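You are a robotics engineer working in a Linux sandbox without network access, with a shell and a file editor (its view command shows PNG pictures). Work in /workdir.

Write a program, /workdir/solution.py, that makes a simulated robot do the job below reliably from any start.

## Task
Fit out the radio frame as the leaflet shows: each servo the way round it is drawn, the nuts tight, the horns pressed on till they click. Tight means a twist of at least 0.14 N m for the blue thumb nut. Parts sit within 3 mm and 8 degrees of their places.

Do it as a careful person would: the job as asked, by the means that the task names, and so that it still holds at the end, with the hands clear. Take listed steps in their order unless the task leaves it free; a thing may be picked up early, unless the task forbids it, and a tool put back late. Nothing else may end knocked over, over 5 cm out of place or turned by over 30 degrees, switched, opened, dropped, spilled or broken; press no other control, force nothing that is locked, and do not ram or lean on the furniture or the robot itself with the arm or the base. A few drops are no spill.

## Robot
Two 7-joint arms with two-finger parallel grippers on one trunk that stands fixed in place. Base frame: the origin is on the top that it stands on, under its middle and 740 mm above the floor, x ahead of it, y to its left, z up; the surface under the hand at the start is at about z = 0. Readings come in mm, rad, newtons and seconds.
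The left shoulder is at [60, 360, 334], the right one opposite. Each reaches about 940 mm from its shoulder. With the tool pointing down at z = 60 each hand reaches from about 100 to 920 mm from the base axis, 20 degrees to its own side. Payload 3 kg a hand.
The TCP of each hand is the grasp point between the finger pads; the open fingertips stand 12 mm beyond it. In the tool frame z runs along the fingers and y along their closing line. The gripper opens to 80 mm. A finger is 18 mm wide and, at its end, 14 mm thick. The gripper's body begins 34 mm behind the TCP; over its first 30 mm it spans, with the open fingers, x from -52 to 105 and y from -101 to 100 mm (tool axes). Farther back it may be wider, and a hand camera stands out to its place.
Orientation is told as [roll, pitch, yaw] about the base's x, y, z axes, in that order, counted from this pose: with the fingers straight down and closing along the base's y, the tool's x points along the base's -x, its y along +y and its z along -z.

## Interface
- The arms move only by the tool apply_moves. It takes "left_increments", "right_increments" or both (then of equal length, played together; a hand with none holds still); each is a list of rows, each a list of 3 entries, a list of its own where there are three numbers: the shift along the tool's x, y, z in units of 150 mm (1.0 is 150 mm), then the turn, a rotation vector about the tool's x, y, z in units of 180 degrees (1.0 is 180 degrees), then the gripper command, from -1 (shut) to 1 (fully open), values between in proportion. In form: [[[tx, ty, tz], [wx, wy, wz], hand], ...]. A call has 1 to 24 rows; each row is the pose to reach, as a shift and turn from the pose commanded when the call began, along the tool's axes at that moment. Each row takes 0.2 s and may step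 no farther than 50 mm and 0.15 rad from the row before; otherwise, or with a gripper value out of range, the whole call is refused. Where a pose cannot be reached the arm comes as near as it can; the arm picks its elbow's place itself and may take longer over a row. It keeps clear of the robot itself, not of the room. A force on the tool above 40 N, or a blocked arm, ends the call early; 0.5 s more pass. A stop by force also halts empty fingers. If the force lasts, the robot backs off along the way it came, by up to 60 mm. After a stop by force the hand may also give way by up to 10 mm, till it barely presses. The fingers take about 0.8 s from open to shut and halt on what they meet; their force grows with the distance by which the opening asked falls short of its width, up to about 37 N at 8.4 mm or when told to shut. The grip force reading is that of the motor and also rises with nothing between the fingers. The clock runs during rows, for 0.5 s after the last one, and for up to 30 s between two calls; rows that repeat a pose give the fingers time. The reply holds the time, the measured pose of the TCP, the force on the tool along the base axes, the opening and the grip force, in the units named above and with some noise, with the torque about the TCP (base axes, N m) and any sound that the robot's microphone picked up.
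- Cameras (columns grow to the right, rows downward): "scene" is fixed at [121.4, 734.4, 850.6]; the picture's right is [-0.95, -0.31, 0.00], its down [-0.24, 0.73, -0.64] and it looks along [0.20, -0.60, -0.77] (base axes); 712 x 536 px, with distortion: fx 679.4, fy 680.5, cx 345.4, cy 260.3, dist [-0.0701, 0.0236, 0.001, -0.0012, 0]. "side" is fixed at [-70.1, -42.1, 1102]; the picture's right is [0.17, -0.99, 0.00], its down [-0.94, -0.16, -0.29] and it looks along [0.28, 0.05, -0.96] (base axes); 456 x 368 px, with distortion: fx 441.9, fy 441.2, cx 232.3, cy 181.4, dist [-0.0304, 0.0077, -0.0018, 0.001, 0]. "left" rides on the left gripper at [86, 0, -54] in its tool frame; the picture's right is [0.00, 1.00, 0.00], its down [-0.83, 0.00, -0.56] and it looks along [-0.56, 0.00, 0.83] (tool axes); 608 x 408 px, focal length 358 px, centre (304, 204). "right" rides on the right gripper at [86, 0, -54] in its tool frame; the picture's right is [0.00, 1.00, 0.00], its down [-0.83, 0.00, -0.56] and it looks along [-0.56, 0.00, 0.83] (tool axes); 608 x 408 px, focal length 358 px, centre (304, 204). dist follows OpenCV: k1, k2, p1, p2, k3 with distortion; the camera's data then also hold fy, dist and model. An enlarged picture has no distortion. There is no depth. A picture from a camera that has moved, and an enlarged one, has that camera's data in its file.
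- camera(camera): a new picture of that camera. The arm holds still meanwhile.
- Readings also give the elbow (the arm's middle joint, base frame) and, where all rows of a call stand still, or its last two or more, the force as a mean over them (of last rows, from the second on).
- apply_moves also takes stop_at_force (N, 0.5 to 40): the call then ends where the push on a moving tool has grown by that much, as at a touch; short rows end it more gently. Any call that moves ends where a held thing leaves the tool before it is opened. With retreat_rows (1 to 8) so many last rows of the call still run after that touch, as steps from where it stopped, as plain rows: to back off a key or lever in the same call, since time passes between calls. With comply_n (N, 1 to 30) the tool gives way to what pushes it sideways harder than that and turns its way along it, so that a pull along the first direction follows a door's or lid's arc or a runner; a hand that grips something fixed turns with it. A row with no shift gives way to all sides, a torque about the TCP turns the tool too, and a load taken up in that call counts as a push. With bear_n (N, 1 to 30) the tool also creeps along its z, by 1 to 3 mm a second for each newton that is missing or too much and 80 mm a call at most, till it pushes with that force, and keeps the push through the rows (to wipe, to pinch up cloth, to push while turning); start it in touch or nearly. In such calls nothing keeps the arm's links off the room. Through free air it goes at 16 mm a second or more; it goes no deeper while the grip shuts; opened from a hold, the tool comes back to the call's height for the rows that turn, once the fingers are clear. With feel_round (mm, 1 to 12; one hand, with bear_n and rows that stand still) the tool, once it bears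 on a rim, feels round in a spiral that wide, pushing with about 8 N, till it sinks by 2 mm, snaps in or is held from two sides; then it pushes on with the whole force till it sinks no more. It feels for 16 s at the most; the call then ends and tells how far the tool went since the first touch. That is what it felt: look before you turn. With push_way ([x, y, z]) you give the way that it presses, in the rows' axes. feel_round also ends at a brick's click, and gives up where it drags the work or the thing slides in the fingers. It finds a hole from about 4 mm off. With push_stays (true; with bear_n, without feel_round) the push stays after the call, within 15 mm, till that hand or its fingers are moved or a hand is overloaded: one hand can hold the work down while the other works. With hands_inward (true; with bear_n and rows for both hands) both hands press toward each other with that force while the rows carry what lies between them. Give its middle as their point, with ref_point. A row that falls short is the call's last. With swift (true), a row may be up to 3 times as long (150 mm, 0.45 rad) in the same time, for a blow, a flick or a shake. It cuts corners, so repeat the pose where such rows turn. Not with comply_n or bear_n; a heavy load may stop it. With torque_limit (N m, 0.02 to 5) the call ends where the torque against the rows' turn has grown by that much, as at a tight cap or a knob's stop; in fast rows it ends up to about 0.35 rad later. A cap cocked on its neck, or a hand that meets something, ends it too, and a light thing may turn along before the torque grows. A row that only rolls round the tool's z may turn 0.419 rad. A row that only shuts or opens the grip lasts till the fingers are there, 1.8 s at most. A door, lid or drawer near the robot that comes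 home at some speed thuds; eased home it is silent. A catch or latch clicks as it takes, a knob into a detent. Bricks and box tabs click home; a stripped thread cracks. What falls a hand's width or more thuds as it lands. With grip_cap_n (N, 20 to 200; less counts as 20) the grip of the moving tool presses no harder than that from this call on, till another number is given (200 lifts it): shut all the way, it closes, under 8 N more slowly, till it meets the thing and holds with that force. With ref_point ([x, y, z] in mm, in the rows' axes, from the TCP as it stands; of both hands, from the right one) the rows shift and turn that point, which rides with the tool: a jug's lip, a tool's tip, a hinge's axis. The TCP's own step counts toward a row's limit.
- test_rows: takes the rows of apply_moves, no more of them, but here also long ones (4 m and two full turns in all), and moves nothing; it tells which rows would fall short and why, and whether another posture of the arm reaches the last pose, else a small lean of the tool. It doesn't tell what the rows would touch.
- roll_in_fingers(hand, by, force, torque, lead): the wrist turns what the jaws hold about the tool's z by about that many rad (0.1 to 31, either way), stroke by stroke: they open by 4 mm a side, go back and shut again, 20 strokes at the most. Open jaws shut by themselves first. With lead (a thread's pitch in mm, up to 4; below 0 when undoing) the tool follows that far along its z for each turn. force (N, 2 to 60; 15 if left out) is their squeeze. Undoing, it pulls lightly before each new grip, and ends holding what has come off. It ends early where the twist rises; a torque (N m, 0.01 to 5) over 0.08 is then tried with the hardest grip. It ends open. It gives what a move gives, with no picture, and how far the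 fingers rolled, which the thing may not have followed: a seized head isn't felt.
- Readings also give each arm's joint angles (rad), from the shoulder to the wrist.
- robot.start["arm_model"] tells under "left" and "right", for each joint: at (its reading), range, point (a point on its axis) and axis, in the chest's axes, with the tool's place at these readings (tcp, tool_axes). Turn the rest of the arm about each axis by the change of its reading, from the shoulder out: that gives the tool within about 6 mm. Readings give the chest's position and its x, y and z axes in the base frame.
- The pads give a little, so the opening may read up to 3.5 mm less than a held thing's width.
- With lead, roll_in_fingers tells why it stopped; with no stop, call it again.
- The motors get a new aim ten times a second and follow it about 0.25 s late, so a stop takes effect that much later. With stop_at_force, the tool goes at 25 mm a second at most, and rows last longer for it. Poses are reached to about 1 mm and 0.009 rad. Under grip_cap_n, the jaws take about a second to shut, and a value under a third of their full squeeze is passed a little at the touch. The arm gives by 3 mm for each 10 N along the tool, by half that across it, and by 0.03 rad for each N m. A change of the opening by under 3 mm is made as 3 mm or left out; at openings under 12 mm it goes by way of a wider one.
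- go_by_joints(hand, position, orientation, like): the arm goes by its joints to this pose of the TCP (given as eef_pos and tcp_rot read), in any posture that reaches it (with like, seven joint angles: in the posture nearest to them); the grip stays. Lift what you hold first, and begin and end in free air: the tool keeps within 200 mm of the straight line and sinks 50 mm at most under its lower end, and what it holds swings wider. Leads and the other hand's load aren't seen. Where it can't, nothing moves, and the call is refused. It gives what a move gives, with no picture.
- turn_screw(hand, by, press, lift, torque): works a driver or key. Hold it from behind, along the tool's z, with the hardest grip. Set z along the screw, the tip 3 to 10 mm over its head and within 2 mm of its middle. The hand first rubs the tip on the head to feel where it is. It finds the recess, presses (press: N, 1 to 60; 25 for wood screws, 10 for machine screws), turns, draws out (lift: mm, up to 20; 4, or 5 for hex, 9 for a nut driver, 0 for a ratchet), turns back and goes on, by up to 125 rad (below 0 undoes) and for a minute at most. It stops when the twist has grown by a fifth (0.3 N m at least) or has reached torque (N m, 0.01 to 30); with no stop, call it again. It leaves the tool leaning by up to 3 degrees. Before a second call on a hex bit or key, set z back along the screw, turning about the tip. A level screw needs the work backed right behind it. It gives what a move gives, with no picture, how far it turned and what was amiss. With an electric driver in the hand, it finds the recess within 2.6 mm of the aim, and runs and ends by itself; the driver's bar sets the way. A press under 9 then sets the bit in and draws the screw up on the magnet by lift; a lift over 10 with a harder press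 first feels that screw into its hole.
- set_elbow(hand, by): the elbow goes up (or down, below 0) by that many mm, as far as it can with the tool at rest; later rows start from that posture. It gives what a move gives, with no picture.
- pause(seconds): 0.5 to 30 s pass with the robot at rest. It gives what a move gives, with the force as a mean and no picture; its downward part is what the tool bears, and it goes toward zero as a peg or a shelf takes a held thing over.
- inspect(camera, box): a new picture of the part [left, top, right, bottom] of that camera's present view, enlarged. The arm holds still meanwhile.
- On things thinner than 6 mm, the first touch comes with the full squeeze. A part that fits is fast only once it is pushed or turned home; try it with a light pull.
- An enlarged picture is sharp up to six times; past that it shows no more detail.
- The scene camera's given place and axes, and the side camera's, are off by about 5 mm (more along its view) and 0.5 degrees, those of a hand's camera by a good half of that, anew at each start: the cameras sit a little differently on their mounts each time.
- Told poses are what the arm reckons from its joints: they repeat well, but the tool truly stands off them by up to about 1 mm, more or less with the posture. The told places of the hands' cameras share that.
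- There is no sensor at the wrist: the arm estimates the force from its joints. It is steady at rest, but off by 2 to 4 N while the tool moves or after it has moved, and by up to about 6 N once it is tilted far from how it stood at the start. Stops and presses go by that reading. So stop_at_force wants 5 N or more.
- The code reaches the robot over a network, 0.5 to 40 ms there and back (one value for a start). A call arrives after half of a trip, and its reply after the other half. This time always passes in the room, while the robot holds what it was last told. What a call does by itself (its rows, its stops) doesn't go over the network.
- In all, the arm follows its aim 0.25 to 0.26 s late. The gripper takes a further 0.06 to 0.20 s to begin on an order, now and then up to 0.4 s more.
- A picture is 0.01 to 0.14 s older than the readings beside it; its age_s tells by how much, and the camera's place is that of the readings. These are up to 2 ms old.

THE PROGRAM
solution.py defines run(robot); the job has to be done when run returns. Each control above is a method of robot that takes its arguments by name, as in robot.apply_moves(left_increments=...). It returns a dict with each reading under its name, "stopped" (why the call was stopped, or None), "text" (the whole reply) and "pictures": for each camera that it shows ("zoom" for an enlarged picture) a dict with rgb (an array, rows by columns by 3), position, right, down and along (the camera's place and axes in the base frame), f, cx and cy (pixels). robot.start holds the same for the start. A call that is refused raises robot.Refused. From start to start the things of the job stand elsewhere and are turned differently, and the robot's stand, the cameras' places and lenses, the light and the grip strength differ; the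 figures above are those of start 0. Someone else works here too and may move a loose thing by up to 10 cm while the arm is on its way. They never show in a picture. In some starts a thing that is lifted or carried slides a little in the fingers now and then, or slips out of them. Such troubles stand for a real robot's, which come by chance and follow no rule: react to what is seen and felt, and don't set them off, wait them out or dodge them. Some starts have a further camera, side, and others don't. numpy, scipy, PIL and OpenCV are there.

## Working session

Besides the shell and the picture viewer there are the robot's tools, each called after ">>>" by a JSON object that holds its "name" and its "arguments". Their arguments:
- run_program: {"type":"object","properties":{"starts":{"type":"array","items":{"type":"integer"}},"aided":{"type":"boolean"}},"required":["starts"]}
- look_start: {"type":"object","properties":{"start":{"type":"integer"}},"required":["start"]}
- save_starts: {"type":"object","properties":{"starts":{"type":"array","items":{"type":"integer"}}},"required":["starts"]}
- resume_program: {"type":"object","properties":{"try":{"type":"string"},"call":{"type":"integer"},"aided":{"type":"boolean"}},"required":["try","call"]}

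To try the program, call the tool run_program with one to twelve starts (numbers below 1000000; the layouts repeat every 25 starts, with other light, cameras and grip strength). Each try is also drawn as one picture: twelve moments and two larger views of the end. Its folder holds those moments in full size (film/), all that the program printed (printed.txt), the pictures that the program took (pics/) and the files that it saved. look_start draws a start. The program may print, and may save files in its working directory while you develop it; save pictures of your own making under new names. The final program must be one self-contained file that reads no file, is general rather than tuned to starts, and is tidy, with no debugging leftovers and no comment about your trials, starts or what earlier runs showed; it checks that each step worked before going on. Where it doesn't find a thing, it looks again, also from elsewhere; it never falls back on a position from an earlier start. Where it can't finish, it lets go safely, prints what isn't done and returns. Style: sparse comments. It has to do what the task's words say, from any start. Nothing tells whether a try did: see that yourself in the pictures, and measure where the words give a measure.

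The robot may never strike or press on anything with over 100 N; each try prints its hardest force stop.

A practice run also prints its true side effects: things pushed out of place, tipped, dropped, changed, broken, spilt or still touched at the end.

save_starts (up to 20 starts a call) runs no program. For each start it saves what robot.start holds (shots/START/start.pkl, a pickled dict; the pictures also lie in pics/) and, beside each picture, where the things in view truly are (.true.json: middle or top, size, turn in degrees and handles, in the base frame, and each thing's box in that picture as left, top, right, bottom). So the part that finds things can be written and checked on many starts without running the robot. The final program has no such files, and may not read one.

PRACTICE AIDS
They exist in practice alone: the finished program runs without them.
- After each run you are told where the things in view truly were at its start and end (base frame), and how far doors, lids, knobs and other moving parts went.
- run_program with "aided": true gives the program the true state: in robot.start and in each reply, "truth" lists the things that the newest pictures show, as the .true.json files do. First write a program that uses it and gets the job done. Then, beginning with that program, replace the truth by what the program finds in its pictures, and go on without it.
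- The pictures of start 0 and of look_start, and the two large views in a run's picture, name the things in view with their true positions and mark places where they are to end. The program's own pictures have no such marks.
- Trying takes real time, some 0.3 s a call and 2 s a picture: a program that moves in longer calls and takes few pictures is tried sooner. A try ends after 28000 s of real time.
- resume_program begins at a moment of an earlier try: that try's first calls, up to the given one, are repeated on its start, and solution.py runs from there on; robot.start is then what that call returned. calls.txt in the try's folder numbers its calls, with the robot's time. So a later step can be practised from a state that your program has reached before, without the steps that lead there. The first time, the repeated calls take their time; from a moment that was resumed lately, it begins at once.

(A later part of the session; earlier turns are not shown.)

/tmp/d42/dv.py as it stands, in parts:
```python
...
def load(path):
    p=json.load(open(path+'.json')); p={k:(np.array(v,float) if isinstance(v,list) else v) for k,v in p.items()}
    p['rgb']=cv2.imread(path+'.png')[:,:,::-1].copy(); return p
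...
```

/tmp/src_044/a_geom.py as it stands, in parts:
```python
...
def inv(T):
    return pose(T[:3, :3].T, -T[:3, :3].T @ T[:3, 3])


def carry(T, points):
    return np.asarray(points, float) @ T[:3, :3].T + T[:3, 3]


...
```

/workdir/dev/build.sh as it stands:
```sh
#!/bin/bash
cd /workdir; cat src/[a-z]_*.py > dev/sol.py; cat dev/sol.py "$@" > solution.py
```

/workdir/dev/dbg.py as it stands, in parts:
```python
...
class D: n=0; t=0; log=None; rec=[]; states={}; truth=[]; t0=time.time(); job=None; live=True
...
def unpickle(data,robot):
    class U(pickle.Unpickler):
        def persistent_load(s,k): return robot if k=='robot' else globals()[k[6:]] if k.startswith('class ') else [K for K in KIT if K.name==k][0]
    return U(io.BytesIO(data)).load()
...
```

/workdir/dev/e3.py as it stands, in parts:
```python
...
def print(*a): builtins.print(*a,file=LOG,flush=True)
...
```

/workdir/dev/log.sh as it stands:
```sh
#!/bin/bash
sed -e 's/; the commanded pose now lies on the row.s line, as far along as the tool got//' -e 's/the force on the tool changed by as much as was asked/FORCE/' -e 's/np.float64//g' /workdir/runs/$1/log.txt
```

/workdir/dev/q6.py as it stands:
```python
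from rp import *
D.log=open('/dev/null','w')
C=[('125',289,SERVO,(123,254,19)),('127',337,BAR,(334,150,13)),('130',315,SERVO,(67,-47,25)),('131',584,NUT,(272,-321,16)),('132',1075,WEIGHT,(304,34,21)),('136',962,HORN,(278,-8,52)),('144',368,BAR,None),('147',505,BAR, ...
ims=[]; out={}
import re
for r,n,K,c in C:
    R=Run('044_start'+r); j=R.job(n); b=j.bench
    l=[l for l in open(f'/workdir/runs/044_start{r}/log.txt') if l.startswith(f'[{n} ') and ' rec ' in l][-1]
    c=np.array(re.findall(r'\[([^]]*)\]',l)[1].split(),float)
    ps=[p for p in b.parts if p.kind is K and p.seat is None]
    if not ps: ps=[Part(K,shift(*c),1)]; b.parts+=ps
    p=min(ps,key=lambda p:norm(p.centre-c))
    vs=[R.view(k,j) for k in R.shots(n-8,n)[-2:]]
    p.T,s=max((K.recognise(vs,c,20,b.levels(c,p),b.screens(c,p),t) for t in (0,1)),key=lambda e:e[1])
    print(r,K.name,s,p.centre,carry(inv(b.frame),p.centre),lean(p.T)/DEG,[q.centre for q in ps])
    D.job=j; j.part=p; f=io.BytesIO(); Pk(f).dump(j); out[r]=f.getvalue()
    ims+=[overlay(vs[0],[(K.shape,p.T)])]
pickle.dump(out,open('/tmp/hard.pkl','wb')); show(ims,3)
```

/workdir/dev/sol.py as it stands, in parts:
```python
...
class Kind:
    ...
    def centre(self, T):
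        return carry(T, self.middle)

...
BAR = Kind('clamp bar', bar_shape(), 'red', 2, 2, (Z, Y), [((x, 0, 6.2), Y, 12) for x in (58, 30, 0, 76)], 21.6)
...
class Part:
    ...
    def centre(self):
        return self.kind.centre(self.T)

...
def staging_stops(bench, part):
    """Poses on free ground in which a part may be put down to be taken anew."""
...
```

```bash
cd /workdir; cat src/d_parts.py; sed -n 1,114p src/b_arm.py
```

```text
# ---------------------------------------------------------------- the parts of the kit

SLOTS = (-34, 34, 0)
BAR_HOLES = (-82, 82)
STUDS = tuple(itertools.product((-27, 27), BAR_HOLES))
RECEIVER_AT, BATTERY_AT, WEIGHT_AT = -140, 142, 200
SHAFT_AT = 10
MAT_TOP, STAND_TOP, FRAME_TOP = 9., 21., 47.
NUT_LOOSE, NUT_TIGHT, PITCH = 15.5, 10.1, .8
HORN_LOOSE, HORN_HEIGHT = 14.1, 9.
SHEET = shift(z=2) @ turn_y(-62 * DEG)
PLAN_AT = np.array([64., -153., 0.])


def servo_shape():
    shape = Shape()
    shape.box('grey', (-20, 20), (-10, 10), (0, 36.4), 1.2)
    shape.box('grey', (-27, 27), (-9, 9), (26.2, 28.7), .4)
    shape.drum('grey', SHAFT_AT, 0, 7.2, (36.4, 39.5))
    shape.drum('yellow', SHAFT_AT, 0, 3, (39, 43), .5, .6)
    for side in (-1, 1):
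        shape.patch('purple', (-19, 19), 10 * side, (9, 22.7), (0, side, 0))
        shape.patch('purple', 20 * side, (-9, 9), (9, 22.7), (side, 0, 0))
        shape.panel('grey', (-13, 13), 10.1 * side, (9.5, 21), (0, side, 0))
        for z in (9, 22.7):
            shape.line((-19, 10 * side, z), (19, 10 * side, z), (0, side, 0), (0, side, 0))
            shape.line((20 * side, -9, z), (20 * side, 9, z), (side, 0, 0), (side, 0, 0))
    return shape


def bar_shape():
    shape = Shape(2.)
    shape.box('red', (-91, 91), (-6, 6), (0, 8), .5)
    for x in BAR_HOLES:
        shape.ring((x, 0, 8), 2.9)
        shape.ring((x, 0, 0), 2.9, (0, -1))
    return shape


def nut_shape():
    shape = Shape(1.)
    shape.drum('blue', 0, 0, 10.7, (4, 14), .6)
    shape.drum('blue', 0, 0, 6, (0, 4))
    shape.ring((0, 0, 14), 3.45, crease=2.)
    shape.ring((0, 0, 0), 3.45, (0, -1), crease=2.)
    return shape


def horn_shape():
    shape = Shape(1.)
    shape.drum('grey', 0, 0, 11, (3.5, 9), .5)
    shape.drum('grey', 0, 0, 5.5, (0, 3.5))
    shape.ring((0, 0, 9.1), 2.2, crease=2.5)
    shape.ring((0, 0, 0), 3.2, (0, -1), crease=2.5)
    return shape


def receiver_shape():
    shape = Shape()
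    shape.box('yellow', (-23, 23), (-13, 13), (0, 18), 2.5, .1)
    shape.strip(block((-18, 18), (-3.5, 3.5), (18, 18)))
    for end in (-1, 1):
        shape.panel('ink', 23.1 * end, (-9, 9), (8, 15), (end, 0, 0))
        shape.coat('ink', [(16.6 * end, y, 18) for y in (-2, 0, 2)] + [(15.5 * end, 0, 18)], UP)
    return shape


def battery_shape():
    shape = Shape(2.)
    shape.box('lime', (-36, 36), (-17, 17), (0, 22), 3.5, .1)
    shape.panel('grey', (-30.6, 30.6), (-13.75, 13.75), 22.1, UP)
    return shape


def weight_shape():
    shape = Shape(1.)
    shape.drum('brass', 0, 0, 12, (0, 24), 1., .6)
    return shape


def frame_shape():
    """The frame about its middle slot, with the top of its plate at z = 0 and its nose along y."""
    shape = Shape(2.)

    def wall(corners, z, crease):
        corners = np.c_[corners, np.full(len(corners), z)]
        for a, b in zip(corners, np.roll(corners, -1, 0)):
            shape.line(a, b, UP, np.cross(b - a, UP), 0., crease)

    def oblong(y, a, b):
        return [(a, y - b), (a, y + b), (-a, y + b), (-a, y - b)]

    side = [(34, -172), (50, -100), (50, 100), (46, 165), (28, 210), (14, 226)]
    wall(side + [(-x, y) for x, y in side[::-1]], 0, .5)
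    for y in SLOTS:
        wall(oblong(y, 20.4, 10.4)[::-1], 0, .5)
    for y, a, b, height in ((RECEIVER_AT, 23.5, 13.5, 6), (BATTERY_AT, 36.5, 17.5, 8)):
        wall(oblong(y, a + 3.5, b + 3.5), height, 0.)
        wall(oblong(y, a, b)[::-1], height - 1.2, 0.)
    shape.ring((0, WEIGHT_AT, 7.6), 15.9, (1, 0), (0, 1), 0.)
    shape.ring((0, WEIGHT_AT, 6.9), 12.6, (-1, 0), (0, 1), 0.)
    for x, y in STUDS:
        shape.rods.append((x, y, 2.4, 11, 22))
    return shape


def leaflet_shape():
    """The leaflet in its own plane, with x up the sheet from the middle of its lower edge."""
    shape = Shape(6.)
    shape.outline([(0, -210, 0), (297, -210, 0), (297, 210, 0), (0, 210, 0)], UP)
    for y in (-102, 0, 102):
        shape.line((8, y, 0), (266, y, 0), UP, UP)
    shape.line((137, -204, 0), (137, 204, 0), UP, UP)
    return shape


def sphere_points(count):
    z = 1 - (2 * np.arange(count) + 1) / count
    return np.sqrt(1 - z * z)[:, None] * rot(2, 2.39996 * np.arange(count))[:, :, 0] + z[:, None] * UP


# Spots of the finger pads that may take hold (tool x and z), and what each costs.
PAD_SPOTS = ((0, 7.5, 0), (0, 3, .15), (0, 9.7, .25), (6, 9.3, .7), (-6, 9.3, .7))
GRASP_ANGLES = np.add.outer((0, 90, 180, 270), (0, 15, 30, 35, 45, 50, 55, 60, 75)).ravel() * DEG


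class Kind:
    """A sort of part: its looks, its symmetries, the ways it can lie and the ways it can be held.

    Each hold is a point between the pads, the axis along which they close, and the width there.
    """

    def __init__(self, name, shape, clues, spins, flips, ups, holds, entry):
        self.name, self.shape, self.clues, self.entry, self.round = name, shape, clues.split(), entry, spins > 2
        self.skin = shape.edges[:, [0, 1, 2, 12]]
        self.middle = UP * (self.skin[:, 2] + self.skin[:, 3]).max() / 2
        self.radius = (norm(self.skin[:, :3] - self.middle) + self.skin[:, 3]).max()
        self.turns = np.array([shift(*self.middle) @ turn_z(2 * np.pi * k / spins) @ turn_x(np.pi * flip)
                               @ shift(*-self.middle) for k in range(spins) for flip in range(flips)])
        self.ups = np.array(ups, float)
        grasps = [(shift(*point) @ pose(swing(Y, unit(axis))) @ turn_y(angle) @ turn_z(side) @ DOWN
                   @ shift(-x, 0, -z), width, cost + .1 * rank)
                  for rank, (point, axis, width) in enumerate(holds) for angle in GRASP_ANGLES
                  for side in (0, np.pi) for x, z, cost in PAD_SPOTS]
        grasps = [(G, width, cost) for G, width, cost in grasps if self.fits_in_hand(G, width)]
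        grasps, self.widths, self.costs = map(np.array, zip(*grasps))
        self.grasps = self.turns[:, None] @ grasps

    def fits_in_hand(self, G, width):
        spheres = np.vstack([PALM, finger_spheres(width + 3)])
        return clearance(carry(G, spheres[:, :3]), spheres[:, 3], self.shape.solids) > .7

    def centre(self, T):
        return carry(T, self.middle)

    def bottom(self, T):
        return (carry(T, self.skin[:, :3])[:, 2] - self.skin[:, 3]).min()

    def uprightness(self, T):
        return (T @ self.turns)[:, 2, 2].max()

    def tidy(self, T):
        """The same pose, with a leaning round part spun so that its y axis is level."""
        if self.round and abs(T[2, 2]) < .999:
            return T @ turn_z(np.arctan2(T[2, 1], T[2, 0]))
        return T

    def twin(self, T, like):
        """Of the poses that look the same as T, the one that is turned most like the given one."""
        twins = T @ self.turns
        best = twins[np.einsum('nij,ij->n', twins[:, :3, :3], like[:3, :3]).argmax()]
        return pose(swing(like[:3, 2], best[:3, 2]) @ like[:3, :3], best[:3, 3]) if self.round else best

    def offsets(self, A, B):
        """Where the points of the part's surface are in pose A, counted from where they are in B."""
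        return carry(self.twin(A, B), self.skin[:, :3]) - carry(B, self.skin[:, :3])

    def mismatch(self, A, B):
        return norm(self.offsets(A, B)).max()

    def distinct(self, ups):
        kept = []
        for up in ups:
            if all((self.turns[:, :3, :3] @ up @ known).max() < .975 for known in kept):
                kept.append(up)
        return kept

    def attitudes(self, centre, ups, count):
        """Poses about a centre, with each of the part's given directions upward, at so many headings."""
        return [shift(*centre) @ turn_z(yaw) @ pose(swing(up + 1e-7, UP)) @ shift(*-self.middle)
                for up in self.distinct(ups)
                for yaw in np.arange(1 if self.round and abs(up[2]) == 1 else count) * 2 * np.pi / count]

    def settled(self, T, levels):
        """The pose laid flat on the nearest level, or None if it is not nearly so."""
        ups = (T @ self.turns)[:, :3, :3] @ self.ups.T
        up = max(ups.transpose(0, 2, 1).reshape(-1, 3), key=lambda way: way[2])
        flat = shift(*self.centre(T)) @ pose(swing(up, UP)) @ shift(*-self.centre(T)) @ T
        rise = min((level - self.bottom(flat) for level in levels), key=abs)
        return shift(z=rise) @ flat if self.mismatch(flat, T) < 1.6 + .03 * self.radius and abs(rise) < 4.5 else None

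    def recognise(self, views, centre, span, levels, screens=(), tumbled=False):
        """The likeliest pose near a point, with its likeness; tumbled tries every attitude."""
        ups, grain = (sphere_points(100), 2.) if tumbled else (self.ups, 1.4)
        poses = self.attitudes(centre, ups, int(np.clip(2.2 * self.radius / grain, 16, 24 if tumbled else 144)))
        starts, found = [], []
        ranked = sweep(self.shape, self.middle, poses, views, span, grain)
        for score, T in ranked[:150]:
            if len(starts) == (14 if tumbled else 6) or score < .65 * ranked[0][0]:
                break
            if all(self.mismatch(T, known) > min(.4 * self.radius, 10) for known in starts):
                starts.append(T)
        starts.append(fit(self.shape, starts[0], views, (7, 6, 5), screens=screens))
        for T in starts:
            T = fit(self.shape, T, views, (3.5, 2.5, 2, 1.5, 1, .6), screens=screens)
            odds, flat = self.odds(T), self.settled(T, levels)
            if flat is None:
                sunk = len(views) > 1 and self.bottom(T) < levels[0] - 3
                found.append((likeness(self.shape, T, views, screens) * odds * (.5 if sunk else .92), T))
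            else:
                trust = .96 - .03 * self.mismatch(flat, T)
                found.append((likeness(self.shape, T, views, screens) * odds * trust, flat))
                flat = fit(self.shape, flat, views, (1.5, .8, .5), LEVEL, screens=screens)
                found.append((likeness(self.shape, flat, views, screens) * odds, flat))
        score, T = max(found, key=lambda entry: entry[0])
        return self.tidy(T) if self.round else self.facing(T, views, screens), score

    def odds(self, T):
        return 1. if self.uprightness(T) > .8 else .92

    def facing(self, T, views, screens):
        """Of a pose and those half a turn from it, the one whose markings match best."""
        alone = [(fit(self.shape, T, [view], (1.2, .8, .5), LEVEL, screens=screens), [view]) for view in views]
        turns = [shift()] + [shift(*self.middle) @ pose(rot(i, np.pi)) @ shift(*-self.middle) for i in range(3)]
        return T @ max(turns, key=lambda turn: self.odds(T @ turn) * sum(
            likeness(self.shape, seen @ turn, view, screens) for seen, view in alone))


SERVO = Kind('servo', servo_shape(), 'black', 1, 1, (Z, Y, -Y),
             [((0, 0, 34.5), X, 40), ((0, 0, 26), Y, 20), ((0, 0, 27.4), X, 54), ((0, 0, 11), X, 40),
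              ((0, -5, 11), X, 40), ((0, 5, 11), X, 40), ((-11, -4, 18.2), Z, 36.4), ((-11, 4, 18.2), Z, 36.4),
              ((-12, 0, 31), Y, 20), ((12, 0, 31), Y, 20), ((0, 0, 10), Y, 20)], 25.8)
BAR = Kind('clamp bar', bar_shape(), 'red', 2, 2, (Z, Y), [((x, 0, 6.2), Y, 12) for x in (58, 30, 0, 76)], 21.6)
NUT = Kind('thumb nut', nut_shape(), 'blue', 12, 1, (Z, -Z, X),
           [((0, 0, 8.5), Y, 20.6), ((3, 0, 7), Z, 14), ((0, 0, 9), Y + .5 * Z, 22.5)], 8.5)
HORN = Kind('servo horn', horn_shape(), 'white', 12, 1, (Z, -Z, X),
            [((0, 0, 6.5), Y, 22), ((0, 0, 4), Y, 22), ((0, 0, 4.5), Z, 9), ((8, 0, 6.2), Z, 5.5)], 3.)
RECEIVER = Kind('receiver', receiver_shape(), 'yellow', 2, 1, (Z, -Z, Y),
                [((0, 0, 13), Y, 26), ((0, 0, 11), X, 46), ((0, 0, 9), Z, 18), ((15, 0, 14), Y, 26),
                 ((0, 7, 13.5), X, 46)], 6.)
BATTERY = Kind('battery', battery_shape(), 'white lime', 2, 1, (Z, -Z, Y),
               [((0, 0, 15), Y, 34), ((0, 0, 13.5), X, 72), ((0, 0, 11), Z, 22), ((23, 0, 16), Y, 34)], 8.)
WEIGHT = Kind('nose weight', weight_shape(), 'yellow', 12, 2, (Z, X), [((0, 0, 16), Y, 24), ((0, 0, 12), Z, 24)], 8.)
KIT = {SERVO: 3, BAR: 2, NUT: 4, HORN: 3, RECEIVER: 1, BATTERY: 1, WEIGHT: 1}
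FRAME, LEAFLET = frame_shape(), leaflet_shape()


# ---------------------------------------------------------------- arm kinematics

FINGERTIP = 12.
CAMERA_SLANT = 34
BACKWARD_LEAN = 1.22
PALM = np.array([(0, y, -57, 23) for y in np.linspace(-82, 82, 9)]
                + [(0, y, -85, 33) for y in np.linspace(-70, 70, 5)]
                + [(-40, y, -56, 16) for y in (-18, 0, 18)] + [(-30, 0, -80, 26)]
                + [(x, y, z, 12) for x, z in ((94, -58), (85, -64)) for y in (-6, 6)]
                + [(78, 0, -88, 22), (45, 0, -125, 40)], float)
# Spheres round the right arm's links and open fingers (the left arm is its mirror image):
# the link, its origin (shoulder, elbow, wrist, TCP), offset and radius.
LINKS = np.array([(0, 0, 0, -70, 0, 62), (1, 0, 0, 70, 0, 62), (1, 0, 0, 35, 70, 62), (1, 0, 0, 0, 140, 62),
                  (1, 0, 0, 0, 220, 62), (2, 1, -40, -30, -40, 60), (2, 1, 0, -58, 0, 57), (3, 1, 0, 58, 0, 57),
                  (3, 1, -60, 20, 60, 60), (4, 2, 0, 0, -240, 60), (4, 2, 0, 35, -175, 55), (4, 2, 0, 70, -115, 42),
                  (4, 2, 0, 80, -55, 42), (4, 2, 0, 78, 0, 54), (4, 2, 0, 10, 0, 56), (5, 2, -86, 0, -35, 48),
                  (5, 2, -86, 0, 15, 48), (5, 2, -88, 0, 72, 47), (6, 3, 0, -75, -128, 29),
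                  (6, 3, 0, -46, 2, 13), (6, 3, 0, 46, 2, 13), (6, 3, 0, -57, -22, 11), (6, 3, 0, 57, -22, 11)], float)
RADII = np.r_[LINKS[:, 5], PALM[:, 3]]


def finger_spheres(opening, stroke=0.):
    """Spheres that fill the fingers while they open by the stroke from the given opening."""
    out = min(stroke, 80 - opening) / 2
    tips = [(x, y, z, r) for z, r in ((11, 1), (4, 2), (-3, 2))
            for x in (r - 9, 0, 9 - r) for y in np.linspace(r, 14 + out - r, 4)]
    shanks = [(x, y + out, z, 6) for x in (-4.5, 4.5) for y, z in ((13, -9), (17, -16), (21, -23), (21, -31))]
    one = np.array(tips + shanks, float) + (0, opening / 2, 0, 0)
    return np.vstack([one, one * (1, -1, 1, 1)])


def finger_solids(opening):
    inner = opening / 2
    return [block((-x, x), (side * (inner + y0), side * (inner + y1)), z) for side in (-1, 1)
            for x, y0, y1, z in ((9.5, -.5, 17, (-7, FINGERTIP)), (11, 7, 27, (-37, -5)))]


class Arm:
    """Forward and inverse kinematics, taken from the robot's own arm model."""

    def __init__(self, model, chest):
        axes, points = np.array(model['axis'], float), np.array(model['point'], float)
        tool = pose(np.array(model['tool_axes'], float).T, model['tcp'])
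        for i, angle in enumerate(model['at']):
            R = Rotation.from_rotvec(-angle * unit(axes[i])).as_matrix()
            undo = pose(R, points[i] - R @ points[i])
            axes[i + 1:], points[i + 1:] = axes[i + 1:] @ R.T, carry(undo, points[i + 1:])
            tool = undo @ tool
        self.sign = np.sign([axes[i, 2 - i % 2] for i in range(7)])
        self.limits = np.array(model['range'], float)
        self.limits[1, 0] = max(self.limits[1, 0], -BACKWARD_LEAN)
        self.shoulder = points[0] + chest
        self.upper = (points[3] - points[0]) * (1, 0, 1)
        self.fore = (points[4] - points[3]) * (1, 0, 1)
        self.tip = (tool[:3, 3] - points[4]) * (1, 0, 1)
        self.tool = Rotation.from_matrix(tool[:3, :3]).as_matrix()

    def frames(self, q):
        angles, R = np.atleast_2d(q) * self.sign, [np.eye(3)]
        for i in range(7):
            R.append(R[-1] @ rot(2 - i % 2, angles[:, i]))
        R = np.stack(R[1:], 1)
        elbow = self.shoulder + R[:, 2] @ self.upper
        wrist = elbow + R[:, 3] @ self.fore
        return R, np.stack([np.broadcast_to(self.shoulder, elbow.shape), elbow, wrist, wrist + R[:, 5] @ self.tip], 1)

    def tool_poses(self, q):
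        R, joints = self.frames(q)
        T = np.tile(np.eye(4), (len(R), 1, 1))
        T[:, :3, :3], T[:, :3, 3] = R[:, 6] @ self.tool, joints[:, 3]
        return T

    def sphere_centres(self, q):
        R, joints = self.frames(q)
        link, joint = LINKS[:, :2].astype(int).T
        links = joints[:, joint] + np.einsum('nkij,kj->nki', R[:, link], LINKS[:, 2:5] * (1, self.sign[0], 1))
        return np.concatenate([links, spread(self.tool_poses(q), PALM)], 1)

    def postures(self, T, step=.04):
        """All postures that reach the pose, sampled along the last joint."""
        t7 = np.arange(*self.limits[6], step) * self.sign[6]
        R6 = T[:3, :3] @ self.tool.T @ rot(2, -t7)
        d = T[:3, 3] - R6 @ self.tip - self.shoulder
        a, b = norm(self.upper), norm(self.fore)
        found = []
        with np.errstate(invalid='ignore'):
            t4 = (np.arccos((np.sum(d * d, 1) - a * a - b * b) / (2 * a * b))
                  + np.arctan2(*self.upper[::2]) - np.arctan2(*self.fore[::2]))
            u = rot(1, -t4) @ self.upper + self.fore
            v = np.einsum('nij,ni->nj', R6, d)
            for bend in (1, -1):
                t6 = wrap(bend * np.arccos(u[:, 2] / norm(v[:, ::2])) - np.arctan2(v[:, 0], v[:, 2]))
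                w = np.einsum('nij,nj->ni', rot(1, t6), v)
                t5 = wrap(np.arctan2(0, u[:, 0]) - np.arctan2(w[:, 1], w[:, 0]))
                R3 = R6 @ rot(1, -t6) @ rot(2, -t5) @ rot(1, -t4)
                for s in (1, -1):
                    found.append(np.stack([np.arctan2(s * R3[:, 1, 2], s * R3[:, 0, 2]),
                                           s * np.arccos(R3[:, 2, 2]),
                                           np.arctan2(s * R3[:, 2, 1], -s * R3[:, 2, 0]),
                                           t4, t5, t6, t7], 1))
            q = np.vstack(found) * self.sign
            return q[self.room(q).min(1) > .03]

    def room(self, q):
        return np.minimum(q - self.limits[:, 0], self.limits[:, 1] - q)

    def strain(self, q):
        """How awkward postures are: near a joint's end, a straight wrist, a swung elbow."""
        tight = np.maximum(1 - self.room(q) / (.4, .3, .4, .12, .4, .3, .4), 0)
        straight = np.maximum(1 - q[:, 5] / .45, 0)
        return (3 * np.sum(tight ** 2, 1) + np.minimum(straight, 1.3) ** 2
                + .08 * (q[:, 0] ** 2 + q[:, 2] ** 2 + q[:, 4] ** 2) + 3 * np.maximum(np.abs(q[:, 2]) - 1, 0) ** 2)
```

```bash
cd /workdir/dev; ./build.sh; python - <<'E'
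s=open('q6.py').read()
s=s.replace("""if l.startswith(f'[{n} ') and ' rec ' in l][-1]""","""if ' rec ' in l and l[0]=='[' and int(l[1:].split()[0])<=n][-1]; n=int(l[1:].split()[0])""")
open('q6.py','w').write(s)
E
OMP_NUM_THREADS=1 timeout 400 python q6.py
```

```text
125 servo 0.584602555914726 [123.4  253.16  18.86] [-146.61  230.25  -28.14] 166.1744512045073 [array([123.4 , 253.16,  18.86])]
127 clamp bar 0.6514434595167519 [347.02 150.63  15.  ] [ 77.97  28.29 -32.  ] 90.0000312763377 [array([347.02, 150.63,  15.  ])]
130 servo 0.6371850311173514 [ 66.37 -47.25  24.43] [-203.69  130.83  -22.57] 74.1783546090003 [array([ 66.37, -47.25,  24.43])]
131 thumb nut 0.8800903214926747 [ 272.18 -321.42   16.  ] [  51.8  -144.16  -31.  ] 2.8940282055463577e-05 [array([ 272.18, -321.42,   16.  ]), array([ 323.04, -245.25,   16.  ])]
132 nose weight 0.8579287641661183 [303.7   33.79  20.99] [ 34.32 211.07 -26.01] 90.00004195234985 [array([303.7 ,  33.79,  20.99])]
136 servo horn 0.6597506189866795 [278.41  -9.11  51.55] [ 8.57 68.01  4.55] 180.0 [array([278.41,  -9.11,  51.55])]
144 clamp bar 0.8257705001299356 [250.16 -75.92  65.25] [-20.02   0.83  18.25] 75.12850446939478 [array([250.16, -75.92,  65.25]), array([429.17, -51.32,  25.  ])]
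147 clamp bar 0.7439853087130031 [ 353.55 -153.77   15.  ] [ 83.96 -76.41 -32.  ] 90.00000146156086 [array([ 353.55, -153.77,   15.  ])]
```

View /workdir/v/a.png

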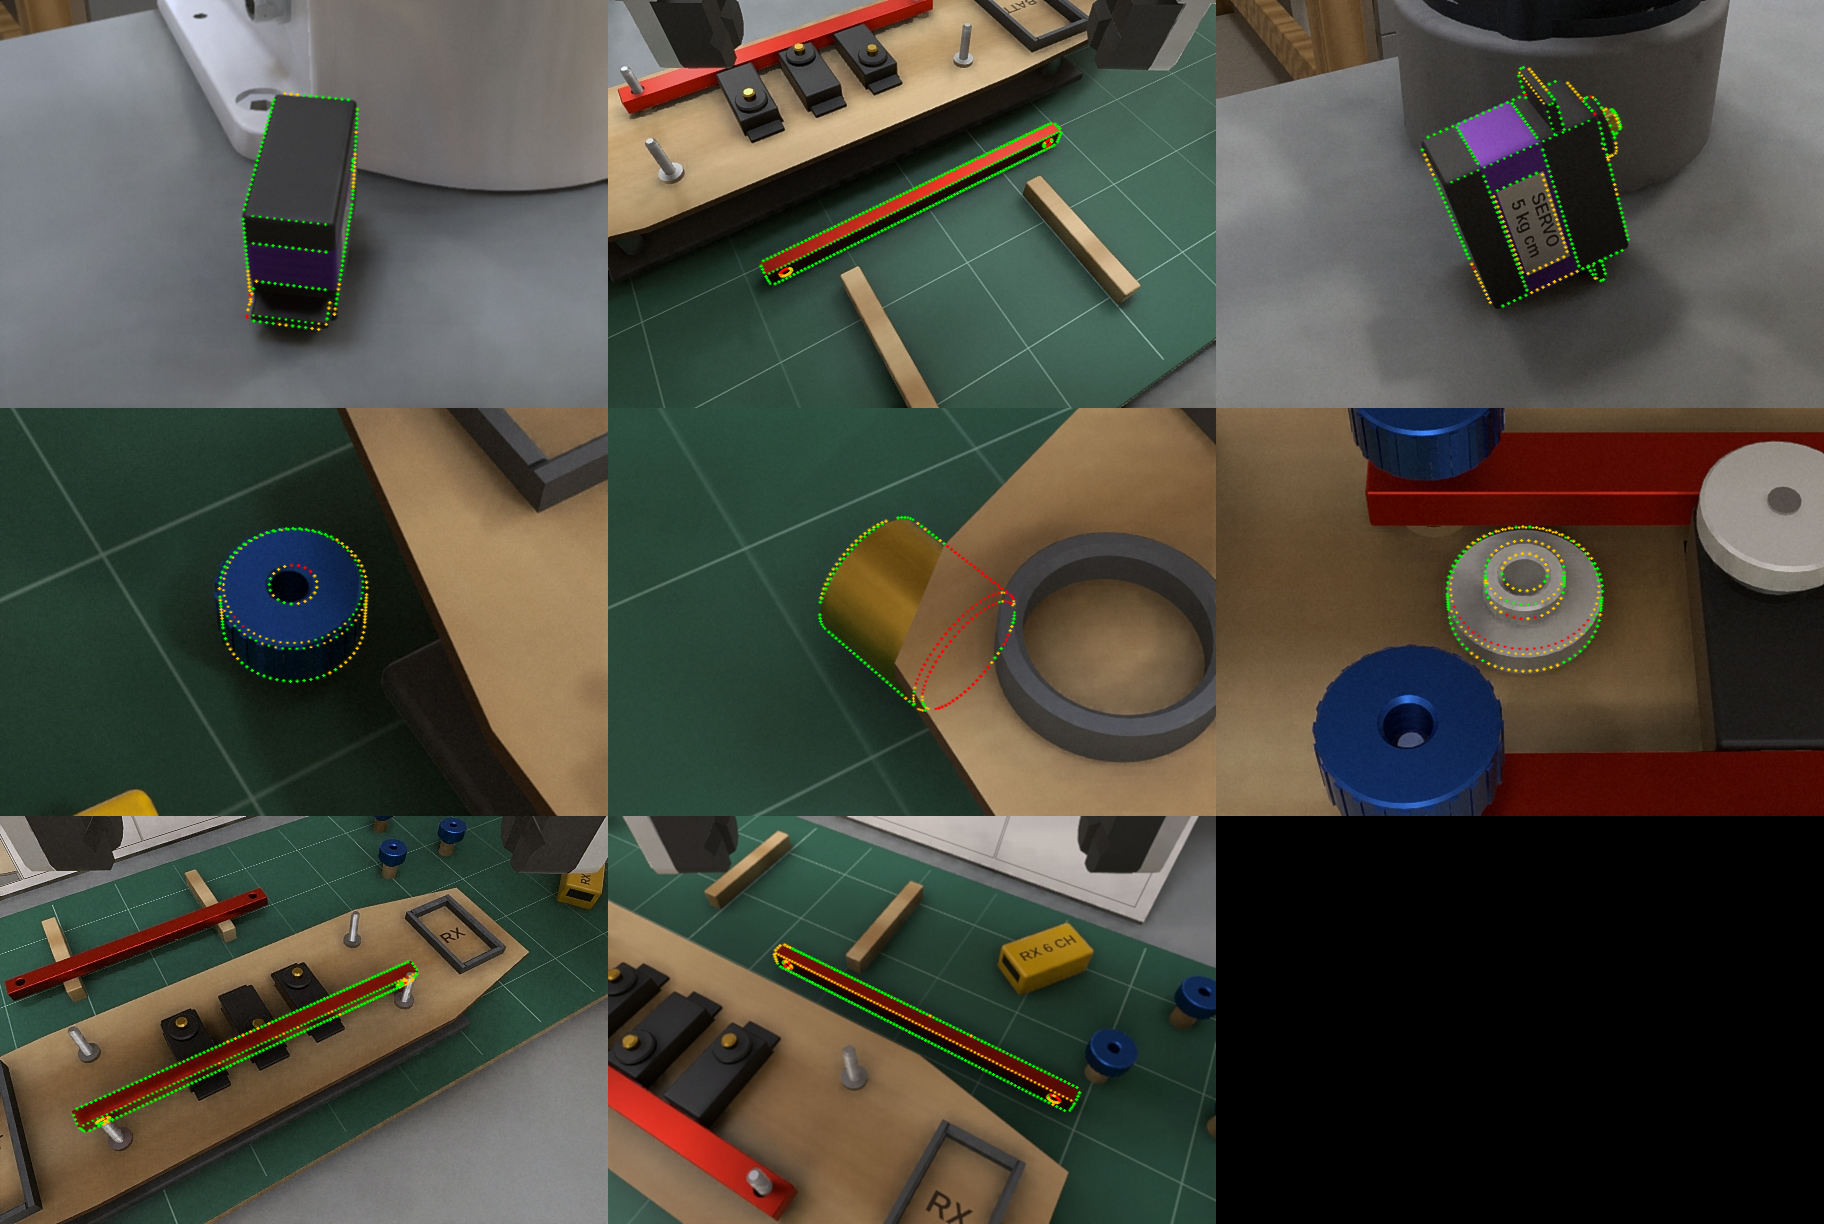

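```bash
cd /workdir/dev; cat mkres.py; cut -c1-220 dbg.py; cat drop.py | cut -c1-200; cat ed.py; sed -n 255,365p ../src/f_bench.py
```

```text
# mkres.py run n [steps]: writes dev/res.py and prints the call number for resume_program
import sys,pickle
d=pickle.load(open(f'/workdir/runs/{sys.argv[1]}/rec.pkl','rb')); n=int(sys.argv[2])
open('/workdir/dev/res.py','w').write(f'\nRESUME=({n},{d["states"][n]!r})\nSTEPS={sys.argv[3] if len(sys.argv)>3 else 99}\n')
print('call',n-sum(isinstance(r,str) for _,_,r in d['rec'][:n]))


# ---- debug layer
import pickle, builtins, time, sys, io, traceback
np.set_printoptions(precision=2,suppress=True,linewidth=200)
def lean(T): return np.arccos(np.clip(T[2,2],-1,1))
class D: n=0; t=0; log=None; rec=[]; states={}; truth=[]; t0=time.time(); job=None; live=True
def log(*a): builtins.print(f'[{D.n} {D.t:.0f}]',*a,file=D.log or sys.stdout,flush=True)
KEYS={SERVO:'standard',BATTERY:'battery',RECEIVER:'yellow rec',HORN:'horn',NUT:'nut',WEIGHT:'weight',BAR:'bar'}
def tell(kind,T):
    c=kind.centre(T); s=f'{kind.name} {c.round(1)} h{heading(T)/DEG:.1f} l{lean(T)/DEG:.1f}'
    tr=[t for t in D.truth if KEYS[kind] in t['name'] and 'yaw' in t and 'tilt' in t]
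    if tr:
        t=min(tr,key=lambda t:norm(c-t['centre'])); s+=f' ERR {(c-t["centre"]).round(1)} y{t["yaw"]:.0f} t{t["tilt"]}'
    return s
class Pk(pickle.Pickler):
    def persistent_id(s,o):
        if isinstance(o,Kind): return o.name
        if o is D.job.rig.robot: return 'robot'
        if isinstance(o,type) and o.__name__ in ('Job','Rig','Bench','Part','Solid','Arm','Move','Stop'): return 'class '+o.__name__
def unpickle(data,robot):
    class U(pickle.Unpickler):
        def persistent_load(s,k): return robot if k=='robot' else globals()[k[6:]] if k.startswith('class ') else [K for K in KIT if K.name==k][0]
    return U(io.BytesIO(data)).load()
class Recorder:
    def __init__(s,robot): s.robot=robot; s.start=robot.start; s.Refused=robot.Refused
    def __getattr__(s,name):
        def f(**k):
            D.n+=1
            try: r=getattr(s.robot,name)(**k)
            except s.Refused as e: D.rec.append((name,k,str(e))); log('REFUSED',name,e,k if name=='go_by_joints' else ''); raise
            D.t=r.get('t',D.t)
            if r.get('truth'): D.truth=r['truth']
            D.rec.append((name,k,{a:({c:{x:y for x,y in p.items() if x!='rgb'} for c,p in b.items()} if a=='pictures' else b) for a,b in r.items() if a!='text' or name=='test_rows'}))
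            if name=='test_rows' and 'fall short' in r['text']: log(r['text'])
            h=k.get('hand') or ('left' if 'left_increments' in k else 'right')
            if r.get('stopped') or r.get('heard') or 'leant' in r.get('text','') or 'out of reach' in r.get('text','') or name=='roll_in_fingers' or 'bear_n' in k:
                log('    ',name,{a:b for a,b in k.items() if 'incr' not in a and a not in('like','orientation','position','push_way','hand')},r[h+'_eef_pos'],'F',r[h+'_ft_force'],'g',r[h+'_finger_gap'],{a:b for a,b in r.
            return r
        return f
def trace(owner,name,after=None,before=None):
    get=(lambda:globals()[name]) if owner is None else (lambda:getattr(owner,name)); f=get()
    def g(*a,**k):
        if before: before(*a,**k)
        r=f(*a,**k)
        if after: after(r,*a,**k)
        return r
    globals().__setitem__(name,g) if owner is None else setattr(owner,name,g)
def _tr(s,*a): Exception.__init__(s,*a); log('TROUBLE',*a,'@',' '.join(f.name for f in traceback.extract_stack()[-7:-1] if f.name!='g'),'last',D.last)
Trouble.__init__=_tr; D.last=None
def _inst(job,kind,seat):
    D.job=job; b=io.BytesIO(); Pk(b).dump(job); D.states[D.n]=b.getvalue(); log('=====',kind.name,seat[:3,3],f'real {time.time()-D.t0:.0f} cpu {time.process_time():.0f}'); save()
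def save():
    if D.live: pickle.dump(dict(start=D.start,rec=D.rec,states=D.states,first=D.first),open('rec.pkl','wb'))
trace(Job,'install',before=_inst)
trace(None,'edge_share',lambda r,*a,**k:setattr(D,'last',f'e{r:.2f}'))
trace(None,'paint_share',lambda r,*a,**k:setattr(D,'last',f'{D.last[:5]} p{r:.2f}'))
trace(None,'likeness',lambda r,*a,**k:setattr(D,'last',f'{D.last} k{r:.2f}'))
trace(Kind,'recognise',lambda r,K,vs,c,sp,lv,sc=(),tumbled=False:(r[1]>.3 or len(vs)>1) and log('  rec',len(vs),'T'*tumbled,f'{r[1]:.2f}',tell(K,r[0])))
trace(Bench,'scan',lambda r,b,h,d,th:log('scan',h,th,b.rig.tool(h)[:3,3],'missing',[k.name for k in b.missing(KIT)]))
trace(Bench,'overview',lambda r,b:log('overview',b.mat[:3,3],heading(b.mat)/DEG,b.frame[:3,3],b.rig.white))
trace(Bench,'calibrate',lambda r,b,h:log('cal',h,b.rig.camera[h][:3,3],b.frame[:3,3],f'{heading(b.frame)/DEG:.2f}',D.last))
trace(Bench,'read_leaflet',lambda r,b:log('leaflet',b.shaft_sides,b.leaflet[0].T[:3,3],'mat',b.mat[:3,3],heading(b.mat)/DEG))
trace(Bench,'track_frame',lambda r,b,*a:log('  frame',r[:3,3],f'{heading(r)/DEG:.2f}',D.last))
trace(Job,'pick',before=lambda j,p,m:log('PICK',m.hand,f'w{m.width:.0f} tilt {180-lean(m.take_tool)/DEG:.0f}/{180-lean(m.leave_tool)/DEG:.0f} cost {m.cost:.1f}',m.final,m.take_tool[:3,3],m.leave_tool[:3,3]),after=lambda 
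trace(Job,'sight',lambda r,j,h,p,*a:log('  sight',tell(p.kind,r),'d',(r-p.T)[:3,3],D.last))
trace(Job,'sight_load',before=lambda j,p,h:setattr(D,'held',j.held),after=lambda r,j,p,h:log('  load d',p.kind.centre(j.held)-p.kind.centre(D.held),'rot',(rotvec(j.held@inv(D.held))/DEG).round(1),D.last))
trace(Job,'let_go',before=lambda j,p,m:log('  letgo',tell(p.kind,j.rig.tool(m.hand)@j.held)))
trace(None,'way_from_under',lambda r,*a:r is not None and log('  TROUBLE? under',r))
trace(Job,'recheck',before=lambda j,p:log('RECHECK',p.kind.name))
trace(Rig,'wound_back',lambda r,*a:log('  stroke',r[1],r[0]))
def run(robot):
    D.log=open('log.txt','w'); D.start=robot.start; D.first=0
    try:
        if 'RESUME' in globals():
            D.n=D.first=RESUME[0]; job=unpickle(RESUME[1],Recorder(robot)); resume(job)
        else: Job(Recorder(robot)).run()
    except Exception: log(traceback.format_exc()); raise
    finally: log('END real',time.time()-D.t0,'cpu',time.process_time()); save()
def resume(job):
    steps=job.steps()[sum(p.seat is not None for p in job.bench.parts):][:globals().get('STEPS',99)]
    Job.steps=lambda s:steps; Job.draw_back=Bench.take_stock=lambda s:None; job.run()

# ---- drop harness
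Job.tighten=lambda s,p,seat:None
_line=Rig.line; _hop=Rig.hop; D.rng=None; D.todo=None; D.k=-1
def fall(s,hand,what):
    s.grip(hand,min(80,s.gap(hand)+8)); s.grip(hand,0); log('DROPPED',D.job.carried[0].kind.name,what,s.tool(hand)[:3,3]); D.todo=None
def line(s,hand,goal,stride=20.,**o):
    if D.todo=='lift' and o.get('stop_at_force')==14 and D.job.carried:
        _line(s,hand,shift(*D.rng.normal(0,2,2),D.rng.uniform(25,55))@s.aim[hand],5); fall(s,hand,'lift')
        return {'stopped':'the held thing left the tool'}
    return _line(s,hand,goal,stride,**o)
def hop(s,hand,a,b):
    if D.todo=='carry' and D.job.carried and D.job.carried[1].hand==hand and np.allclose(b,D.job.carried[1].leave_posture):
        _hop(s,hand,a,a+(b-a)*D.rng.uniform(.25,1)); fall(s,hand,'carry'); raise Trouble('left the tool')
    return _hop(s,hand,a,b)
Rig.line=line; Rig.hop=hop
_install=Job.install
def install(s,kind,seat):
    if D.rng is None: D.rng=np.random.default_rng(int(abs(D.start['left_eef_pos'][0])*10+abs(s.rig.camera['left'][0,3])*1000))
    D.todo=D.rng.choice(['lift','carry',None],p={SERVO:(.2,.5,.3),BAR:(.15,.45,.4),NUT:(.15,.4,.45),HORN:(.2,.45,.35)}.get(kind,(.1,.65,.25)))
    try: _install(s,kind,seat)
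    except Trouble as e: log('GAVE UP TROUBLE',kind.name)
Job.install=install
_recheck=Job.recheck
def recheck(s,part):
    D.todo=None
    if D.rng.random()<.2:
        b,seat,T=s.bench,part.seat,part.T; part.seat=None
        with suppress(Trouble):
            m=plan(b,part,seat,1); s.pick(part,m); s.put(part,way_out(b,part,m),None); log('DROPPED aside',part.kind.name)
            part.T=T
        part.seat=seat
    _recheck(s,part)
Job.recheck=recheck
def sub(p,*pairs):
    p='/workdir/src/'+p+'.py'; s=open(p).read()
    for a,b in zip(pairs[::2],pairs[1::2]):
        assert s.count(a)==1,(p,s.count(a),a)
        s=s.replace(a,b)
    open(p,'w').write(s)

    def forget(self, part):
        self.parts.remove(part)
        self.last_seen = [np.r_[part.centre[:2], MAT_TOP]]

    def search(self, kinds):
        """Looks over the bench, and again from elsewhere, until all parts of these kinds are found."""
        near = carry(self.mat, [(-10, -300, 0), (0, -60, 0), (-110, 130, 0), (-10, 340, 0)])
        far = carry(self.mat, [(-120, 520, 0), (120, 520, 0), (-190, 0, 0), (110, -480, 0), (-110, -480, 0)])
        here = self.last_seen[0] if self.last_seen else self.rig.tool(self.rig.active)[:3, 3]
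        near, far = (sorted(spots, key=lambda spot: norm(spot - here)) for spots in (near, far))
        looks = ([(spot, 330, (0, 12, 24), True) for spot in self.last_seen]
                 + [(spot, 420, (0, 12, 24), bool(self.last_seen)) for spot in near + far]
                 + [(spot, 330, (34, 44, 24), True) for spot in self.last_seen + near + far])
        self.last_seen = []
        for spot, distance, slants, thorough in looks:
            if not self.missing(kinds):
                return
            with suppress(Trouble):
                self.scan(self.vantage(spot, distance, slants), distance, thorough)

    def scan(self, hand, distance, thorough):
        """Takes one look, and a closer one at each spot that has the colour of a missing part."""
        def known():
            return [solid for part in self.parts for solid in part.solids()
                    if part.score > SURE and (part.seat is None or part.kind in kinds)]

        whole = self.rig.look(hand)
        masks = self.rig.body + self.leaflet + ([] if thorough else self.frame_solids())
        fitted = [solid for part in self.fitted() for solid in part.solids()]
        for clue in ('red', 'blue', 'yellow', 'white', 'lime', 'black'):
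            kinds, misses = [kind for kind in KIT if clue in kind.clues], 0
            size = max(kind.radius for kind in kinds)
            for uv in whole.blobs(clue, distance, masks + known()) if self.missing(kinds, SURE) else ():
                spot = whole.on_level(uv, FRAME_TOP + 10)
                if not self.on_frame(spot):
                    spot = whole.on_level(uv, 22)
                if misses > 2 + 2 * thorough + 2 * (clue == 'black') or not self.missing(kinds, SURE):
                    break
                if (BENCH_TOP.moved(self.mat).distance(spot) > 0 or not whole.inside(uv, 8)
                        or whole.covered(uv[None], known(), 5.)[0]):
                    continue
                view = self.rig.look(hand, spot, 3.2 * size)
                view.screens += [solid for solid in known() if solid.distance(spot) < 2 * size + 30]
                levels = self.levels(spot)
                found = [Part(kind, *kind.recognise([view], spot, max(kind.radius, 16), levels, fitted, tumbled))
                         for kind in kinds for tumbled in {False, thorough}]
                part = max(found, key=lambda part: part.score)
                shown = view.sees(carry(part.T, part.kind.skin[:, :3])).mean()
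                part.score *= min(shown + (.4 if thorough else .1), 1) ** 2
                misses += not (part.score > (.45 if thorough else .55) and self.note(part))

    def measure(self, part, again=True):
        """Fixes a part's pose from two sides."""
        kind, views, distance = part.kind, [], max(195, 160 + part.kind.radius)
        for _ in range(2):
            hand = self.vantage(part.centre, distance, (34, 44, 24, 10, 55), unlike=views, without=part)
            views.append(self.rig.look(hand, part.centre, 2 * kind.radius + 36))
            views[-1].screens += [s for p in self.fitted(kind) for s in p.solids()]
        levels, screens = self.levels(part.centre, part), self.screens(part.centre, part)
        T, score = kind.recognise(views, part.centre, 20, levels, screens)
        if score < .62:
            T, score = max((T, score), kind.recognise(views, part.centre, 20, levels, screens, True),
                           key=lambda entry: entry[1])
        if again and .3 < score < .7 and norm(kind.centre(T) - part.centre) > 12:
            part.T = T
            return self.measure(part, False)
        alone = [likeness(kind.shape, fit(kind.shape, T, [view], play=LEVEL, screens=screens), [view], screens)
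                 for view in views]
        mistaken = any(p is not part and p.kind is kind and norm(p.centre - kind.centre(T)) < 6 for p in self.parts)
        if score < .45 or min(alone) < .3 or mistaken:
            self.forget(part)
            raise Trouble(f'the {kind.name} is not where it was')
        part.T, part.score = T, 1.
        if abs(kind.bottom(T) - STAND_TOP) < .5:
            under = shift(*part.centre[:2], STAND_TOP) @ turn_z(heading(T))
            self.stands += [solid.moved(under) for solid in (PEG if kind.round else RACKS)]


def shaft_sides(view, sheet):
    """Reads the plan view: its nuts give the scale, its battery the nose, and its horns the shafts."""
    x, y = np.meshgrid(np.arange(-30, 30, .25), np.arange(-55, 55, .25), indexing='ij')
    grid = np.stack([x, y, 0 * x], -1) + PLAN_AT

    def colour(points):
        return sample(view.blurred(1), view.project(carry(sheet, points)))

    picture = colour(grid)
    paper = np.median(picture.reshape(-1, 3), 0)
    hue, saturation = hue_and_saturation(picture * paper.mean() / paper)
    blue = np.uint8((np.abs(hue) > 145 * DEG) & (saturation > .15))
    blue = cv2.morphologyEx(blue, cv2.MORPH_CLOSE, np.ones((3, 3)))
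    count, _, stats, middles = cv2.connectedComponentsWithStats(blue)
    largest = 1 + np.argsort(-stats[1:, cv2.CC_STAT_AREA])[:4]
    if count < 5 or stats[largest, cv2.CC_STAT_AREA].min() < 50:
        raise Trouble('the plan on the leaflet is not to be seen')
    nuts = grid[0, 0] + .25 * np.c_[middles[largest, ::-1], np.zeros(4)]
    middle = nuts.mean(0)
    scale = np.abs(nuts - middle).mean(0) / (*STUDS[-1], 1)

    def drawn(x, y):
        return colour(middle + scale * (np.array([x, y, 0]) + 3 * rot(2, np.arange(6))[:, :, 0])).mean(0)

    greenness = [end[1] / end[0] for end in (drawn(0, BATTERY_AT), drawn(0, -BATTERY_AT))]
    nose = 1 if greenness[0] > greenness[1] else -1
    light = {y: np.log(drawn(16 * nose, y * nose).sum() / drawn(-16 * nose, y * nose).sum()) for y in SLOTS}
    if abs(scale[0] / scale[1] - 1) > .2 or min(map(abs, light.values())) < .3:
        raise Trouble('the plan on the leaflet cannot be read')
    return {y: int(np.sign(value)) for y, value in light.items()}
```

```bash
cd /workdir/dev; cat > q7.py <<'E'
from rp import *
D.log=open('/dev/null','w')
H=pickle.load(open('/tmp/hard.pkl','rb'))
for r in ('127','144','147'):
    j=unpickle(H[r],None); b=j.bench; p=j.part
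    st=staging_stops(b,p)
    print(r,len(st),{tuple(carry(inv(b.mat),BAR.centre(s.T))[:2].round()) for s in st},'frame in mat',carry(inv(b.mat),b.frame[:3,3]))
    for q in b.parts:
        if q.seat is None: print('   ',q.kind.name,carry(inv(b.mat),q.centre))
    print([tuple(carry(inv(b.mat),s.T[:3,3])[:2].round()) for s in b.stands])
E
OMP_NUM_THREADS=1 timeout 400 python q7.py 2>&1 | sed 's/np.float64//g'; grep -n "def clearance" -A18 ../src/a_geom.py
```

```text
127 0 set() frame in mat [-73.01 -29.01  38.  ]
    thumb nut [  31.96 -261.03   19.  ]
    thumb nut [  33.06 -205.29    7.  ]
    thumb nut [  86.82 -291.19   19.  ]
    thumb nut [  86.96 -231.27   19.  ]
    receiver [-135.62 -338.74    9.  ]
    nose weight [159.64 269.49   3.  ]
    battery [   4.91 -338.76   11.05]
    servo horn [ 52.99 198.25  16.55]
    servo horn [ 53.07 253.24  16.55]
    servo horn [ 52.62 308.9   16.55]
    clamp bar [ 5.02 -0.87  6.  ]
[((87.0), (54.0)), ((87.0), (-56.0)), ((42.0), (54.0)), ((42.0), (-56.0))]
144 0 set() frame in mat [-73.32 -28.85  38.  ]
    clamp bar [-93.34 -27.92  56.25]
    clamp bar [85.67 -3.32 16.  ]
    thumb nut [  30.8  -263.29   19.  ]
    thumb nut [  30.66 -203.25   19.  ]
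    thumb nut [  85.8  -293.02   19.  ]
    thumb nut [  85.65 -233.07   19.  ]
    receiver [ -57.25 -321.64   13.73]
    battery [  92.07 -358.66   11.05]
    servo horn [ 49.15 250.12  16.55]
    servo horn [ 49.31 195.4   16.55]
    nose weight [ 93.9  364.09  12.  ]
    servo horn [ 49.71 306.13  16.55]
[]
147 0 set() frame in mat [-72.07 -30.48  38.  ]
    thumb nut [  86.8  -234.07   19.  ]
    thumb nut [  32.02 -203.52   19.  ]
    receiver [  84.45 -153.94    9.  ]
    battery [-134.17 -348.46   10.62]
    servo horn [ 55.64 251.15  16.55]
    servo horn [ 55.21 196.21  16.55]
    servo horn [ 53.62 306.36  16.55]
    thumb nut [  36.45 -260.99   -3.08]
    thumb nut [  90.99 -293.64    7.  ]
    nose weight [203.88 261.99   3.  ]
    clamp bar [  11.55 -107.27    6.  ]
[((44.0), (51.0)), ((43.0), (-59.0)), ((88.0), (-58.0)), ((89.0), (52.0))]
158:def clearance(centres, radii, solids, far=60.):
159-    """Least gap between each set of spheres (..., n, 3) and the solids, up to what counts as far."""
160-    gap = np.full(centres.shape[:-2], far)
161-    flat = centres.reshape(-1, 3)
162-    low, high = np.transpose([(column.min(), column.max()) for column in flat.T]) + np.outer((-1, 1), radii.max() + far)
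163-    for solid in solids:
164-        reach = np.abs(solid.T[:3, :3]) @ solid.half
165-        if np.all(solid.T[:3, 3] + reach > low) and np.all(solid.T[:3, 3] - reach < high):
166-            gap = np.minimum(gap, (solid.distance(flat).reshape(centres.shape[:-1]) - radii).min(-1))
167-    return gap
168-
169-
```

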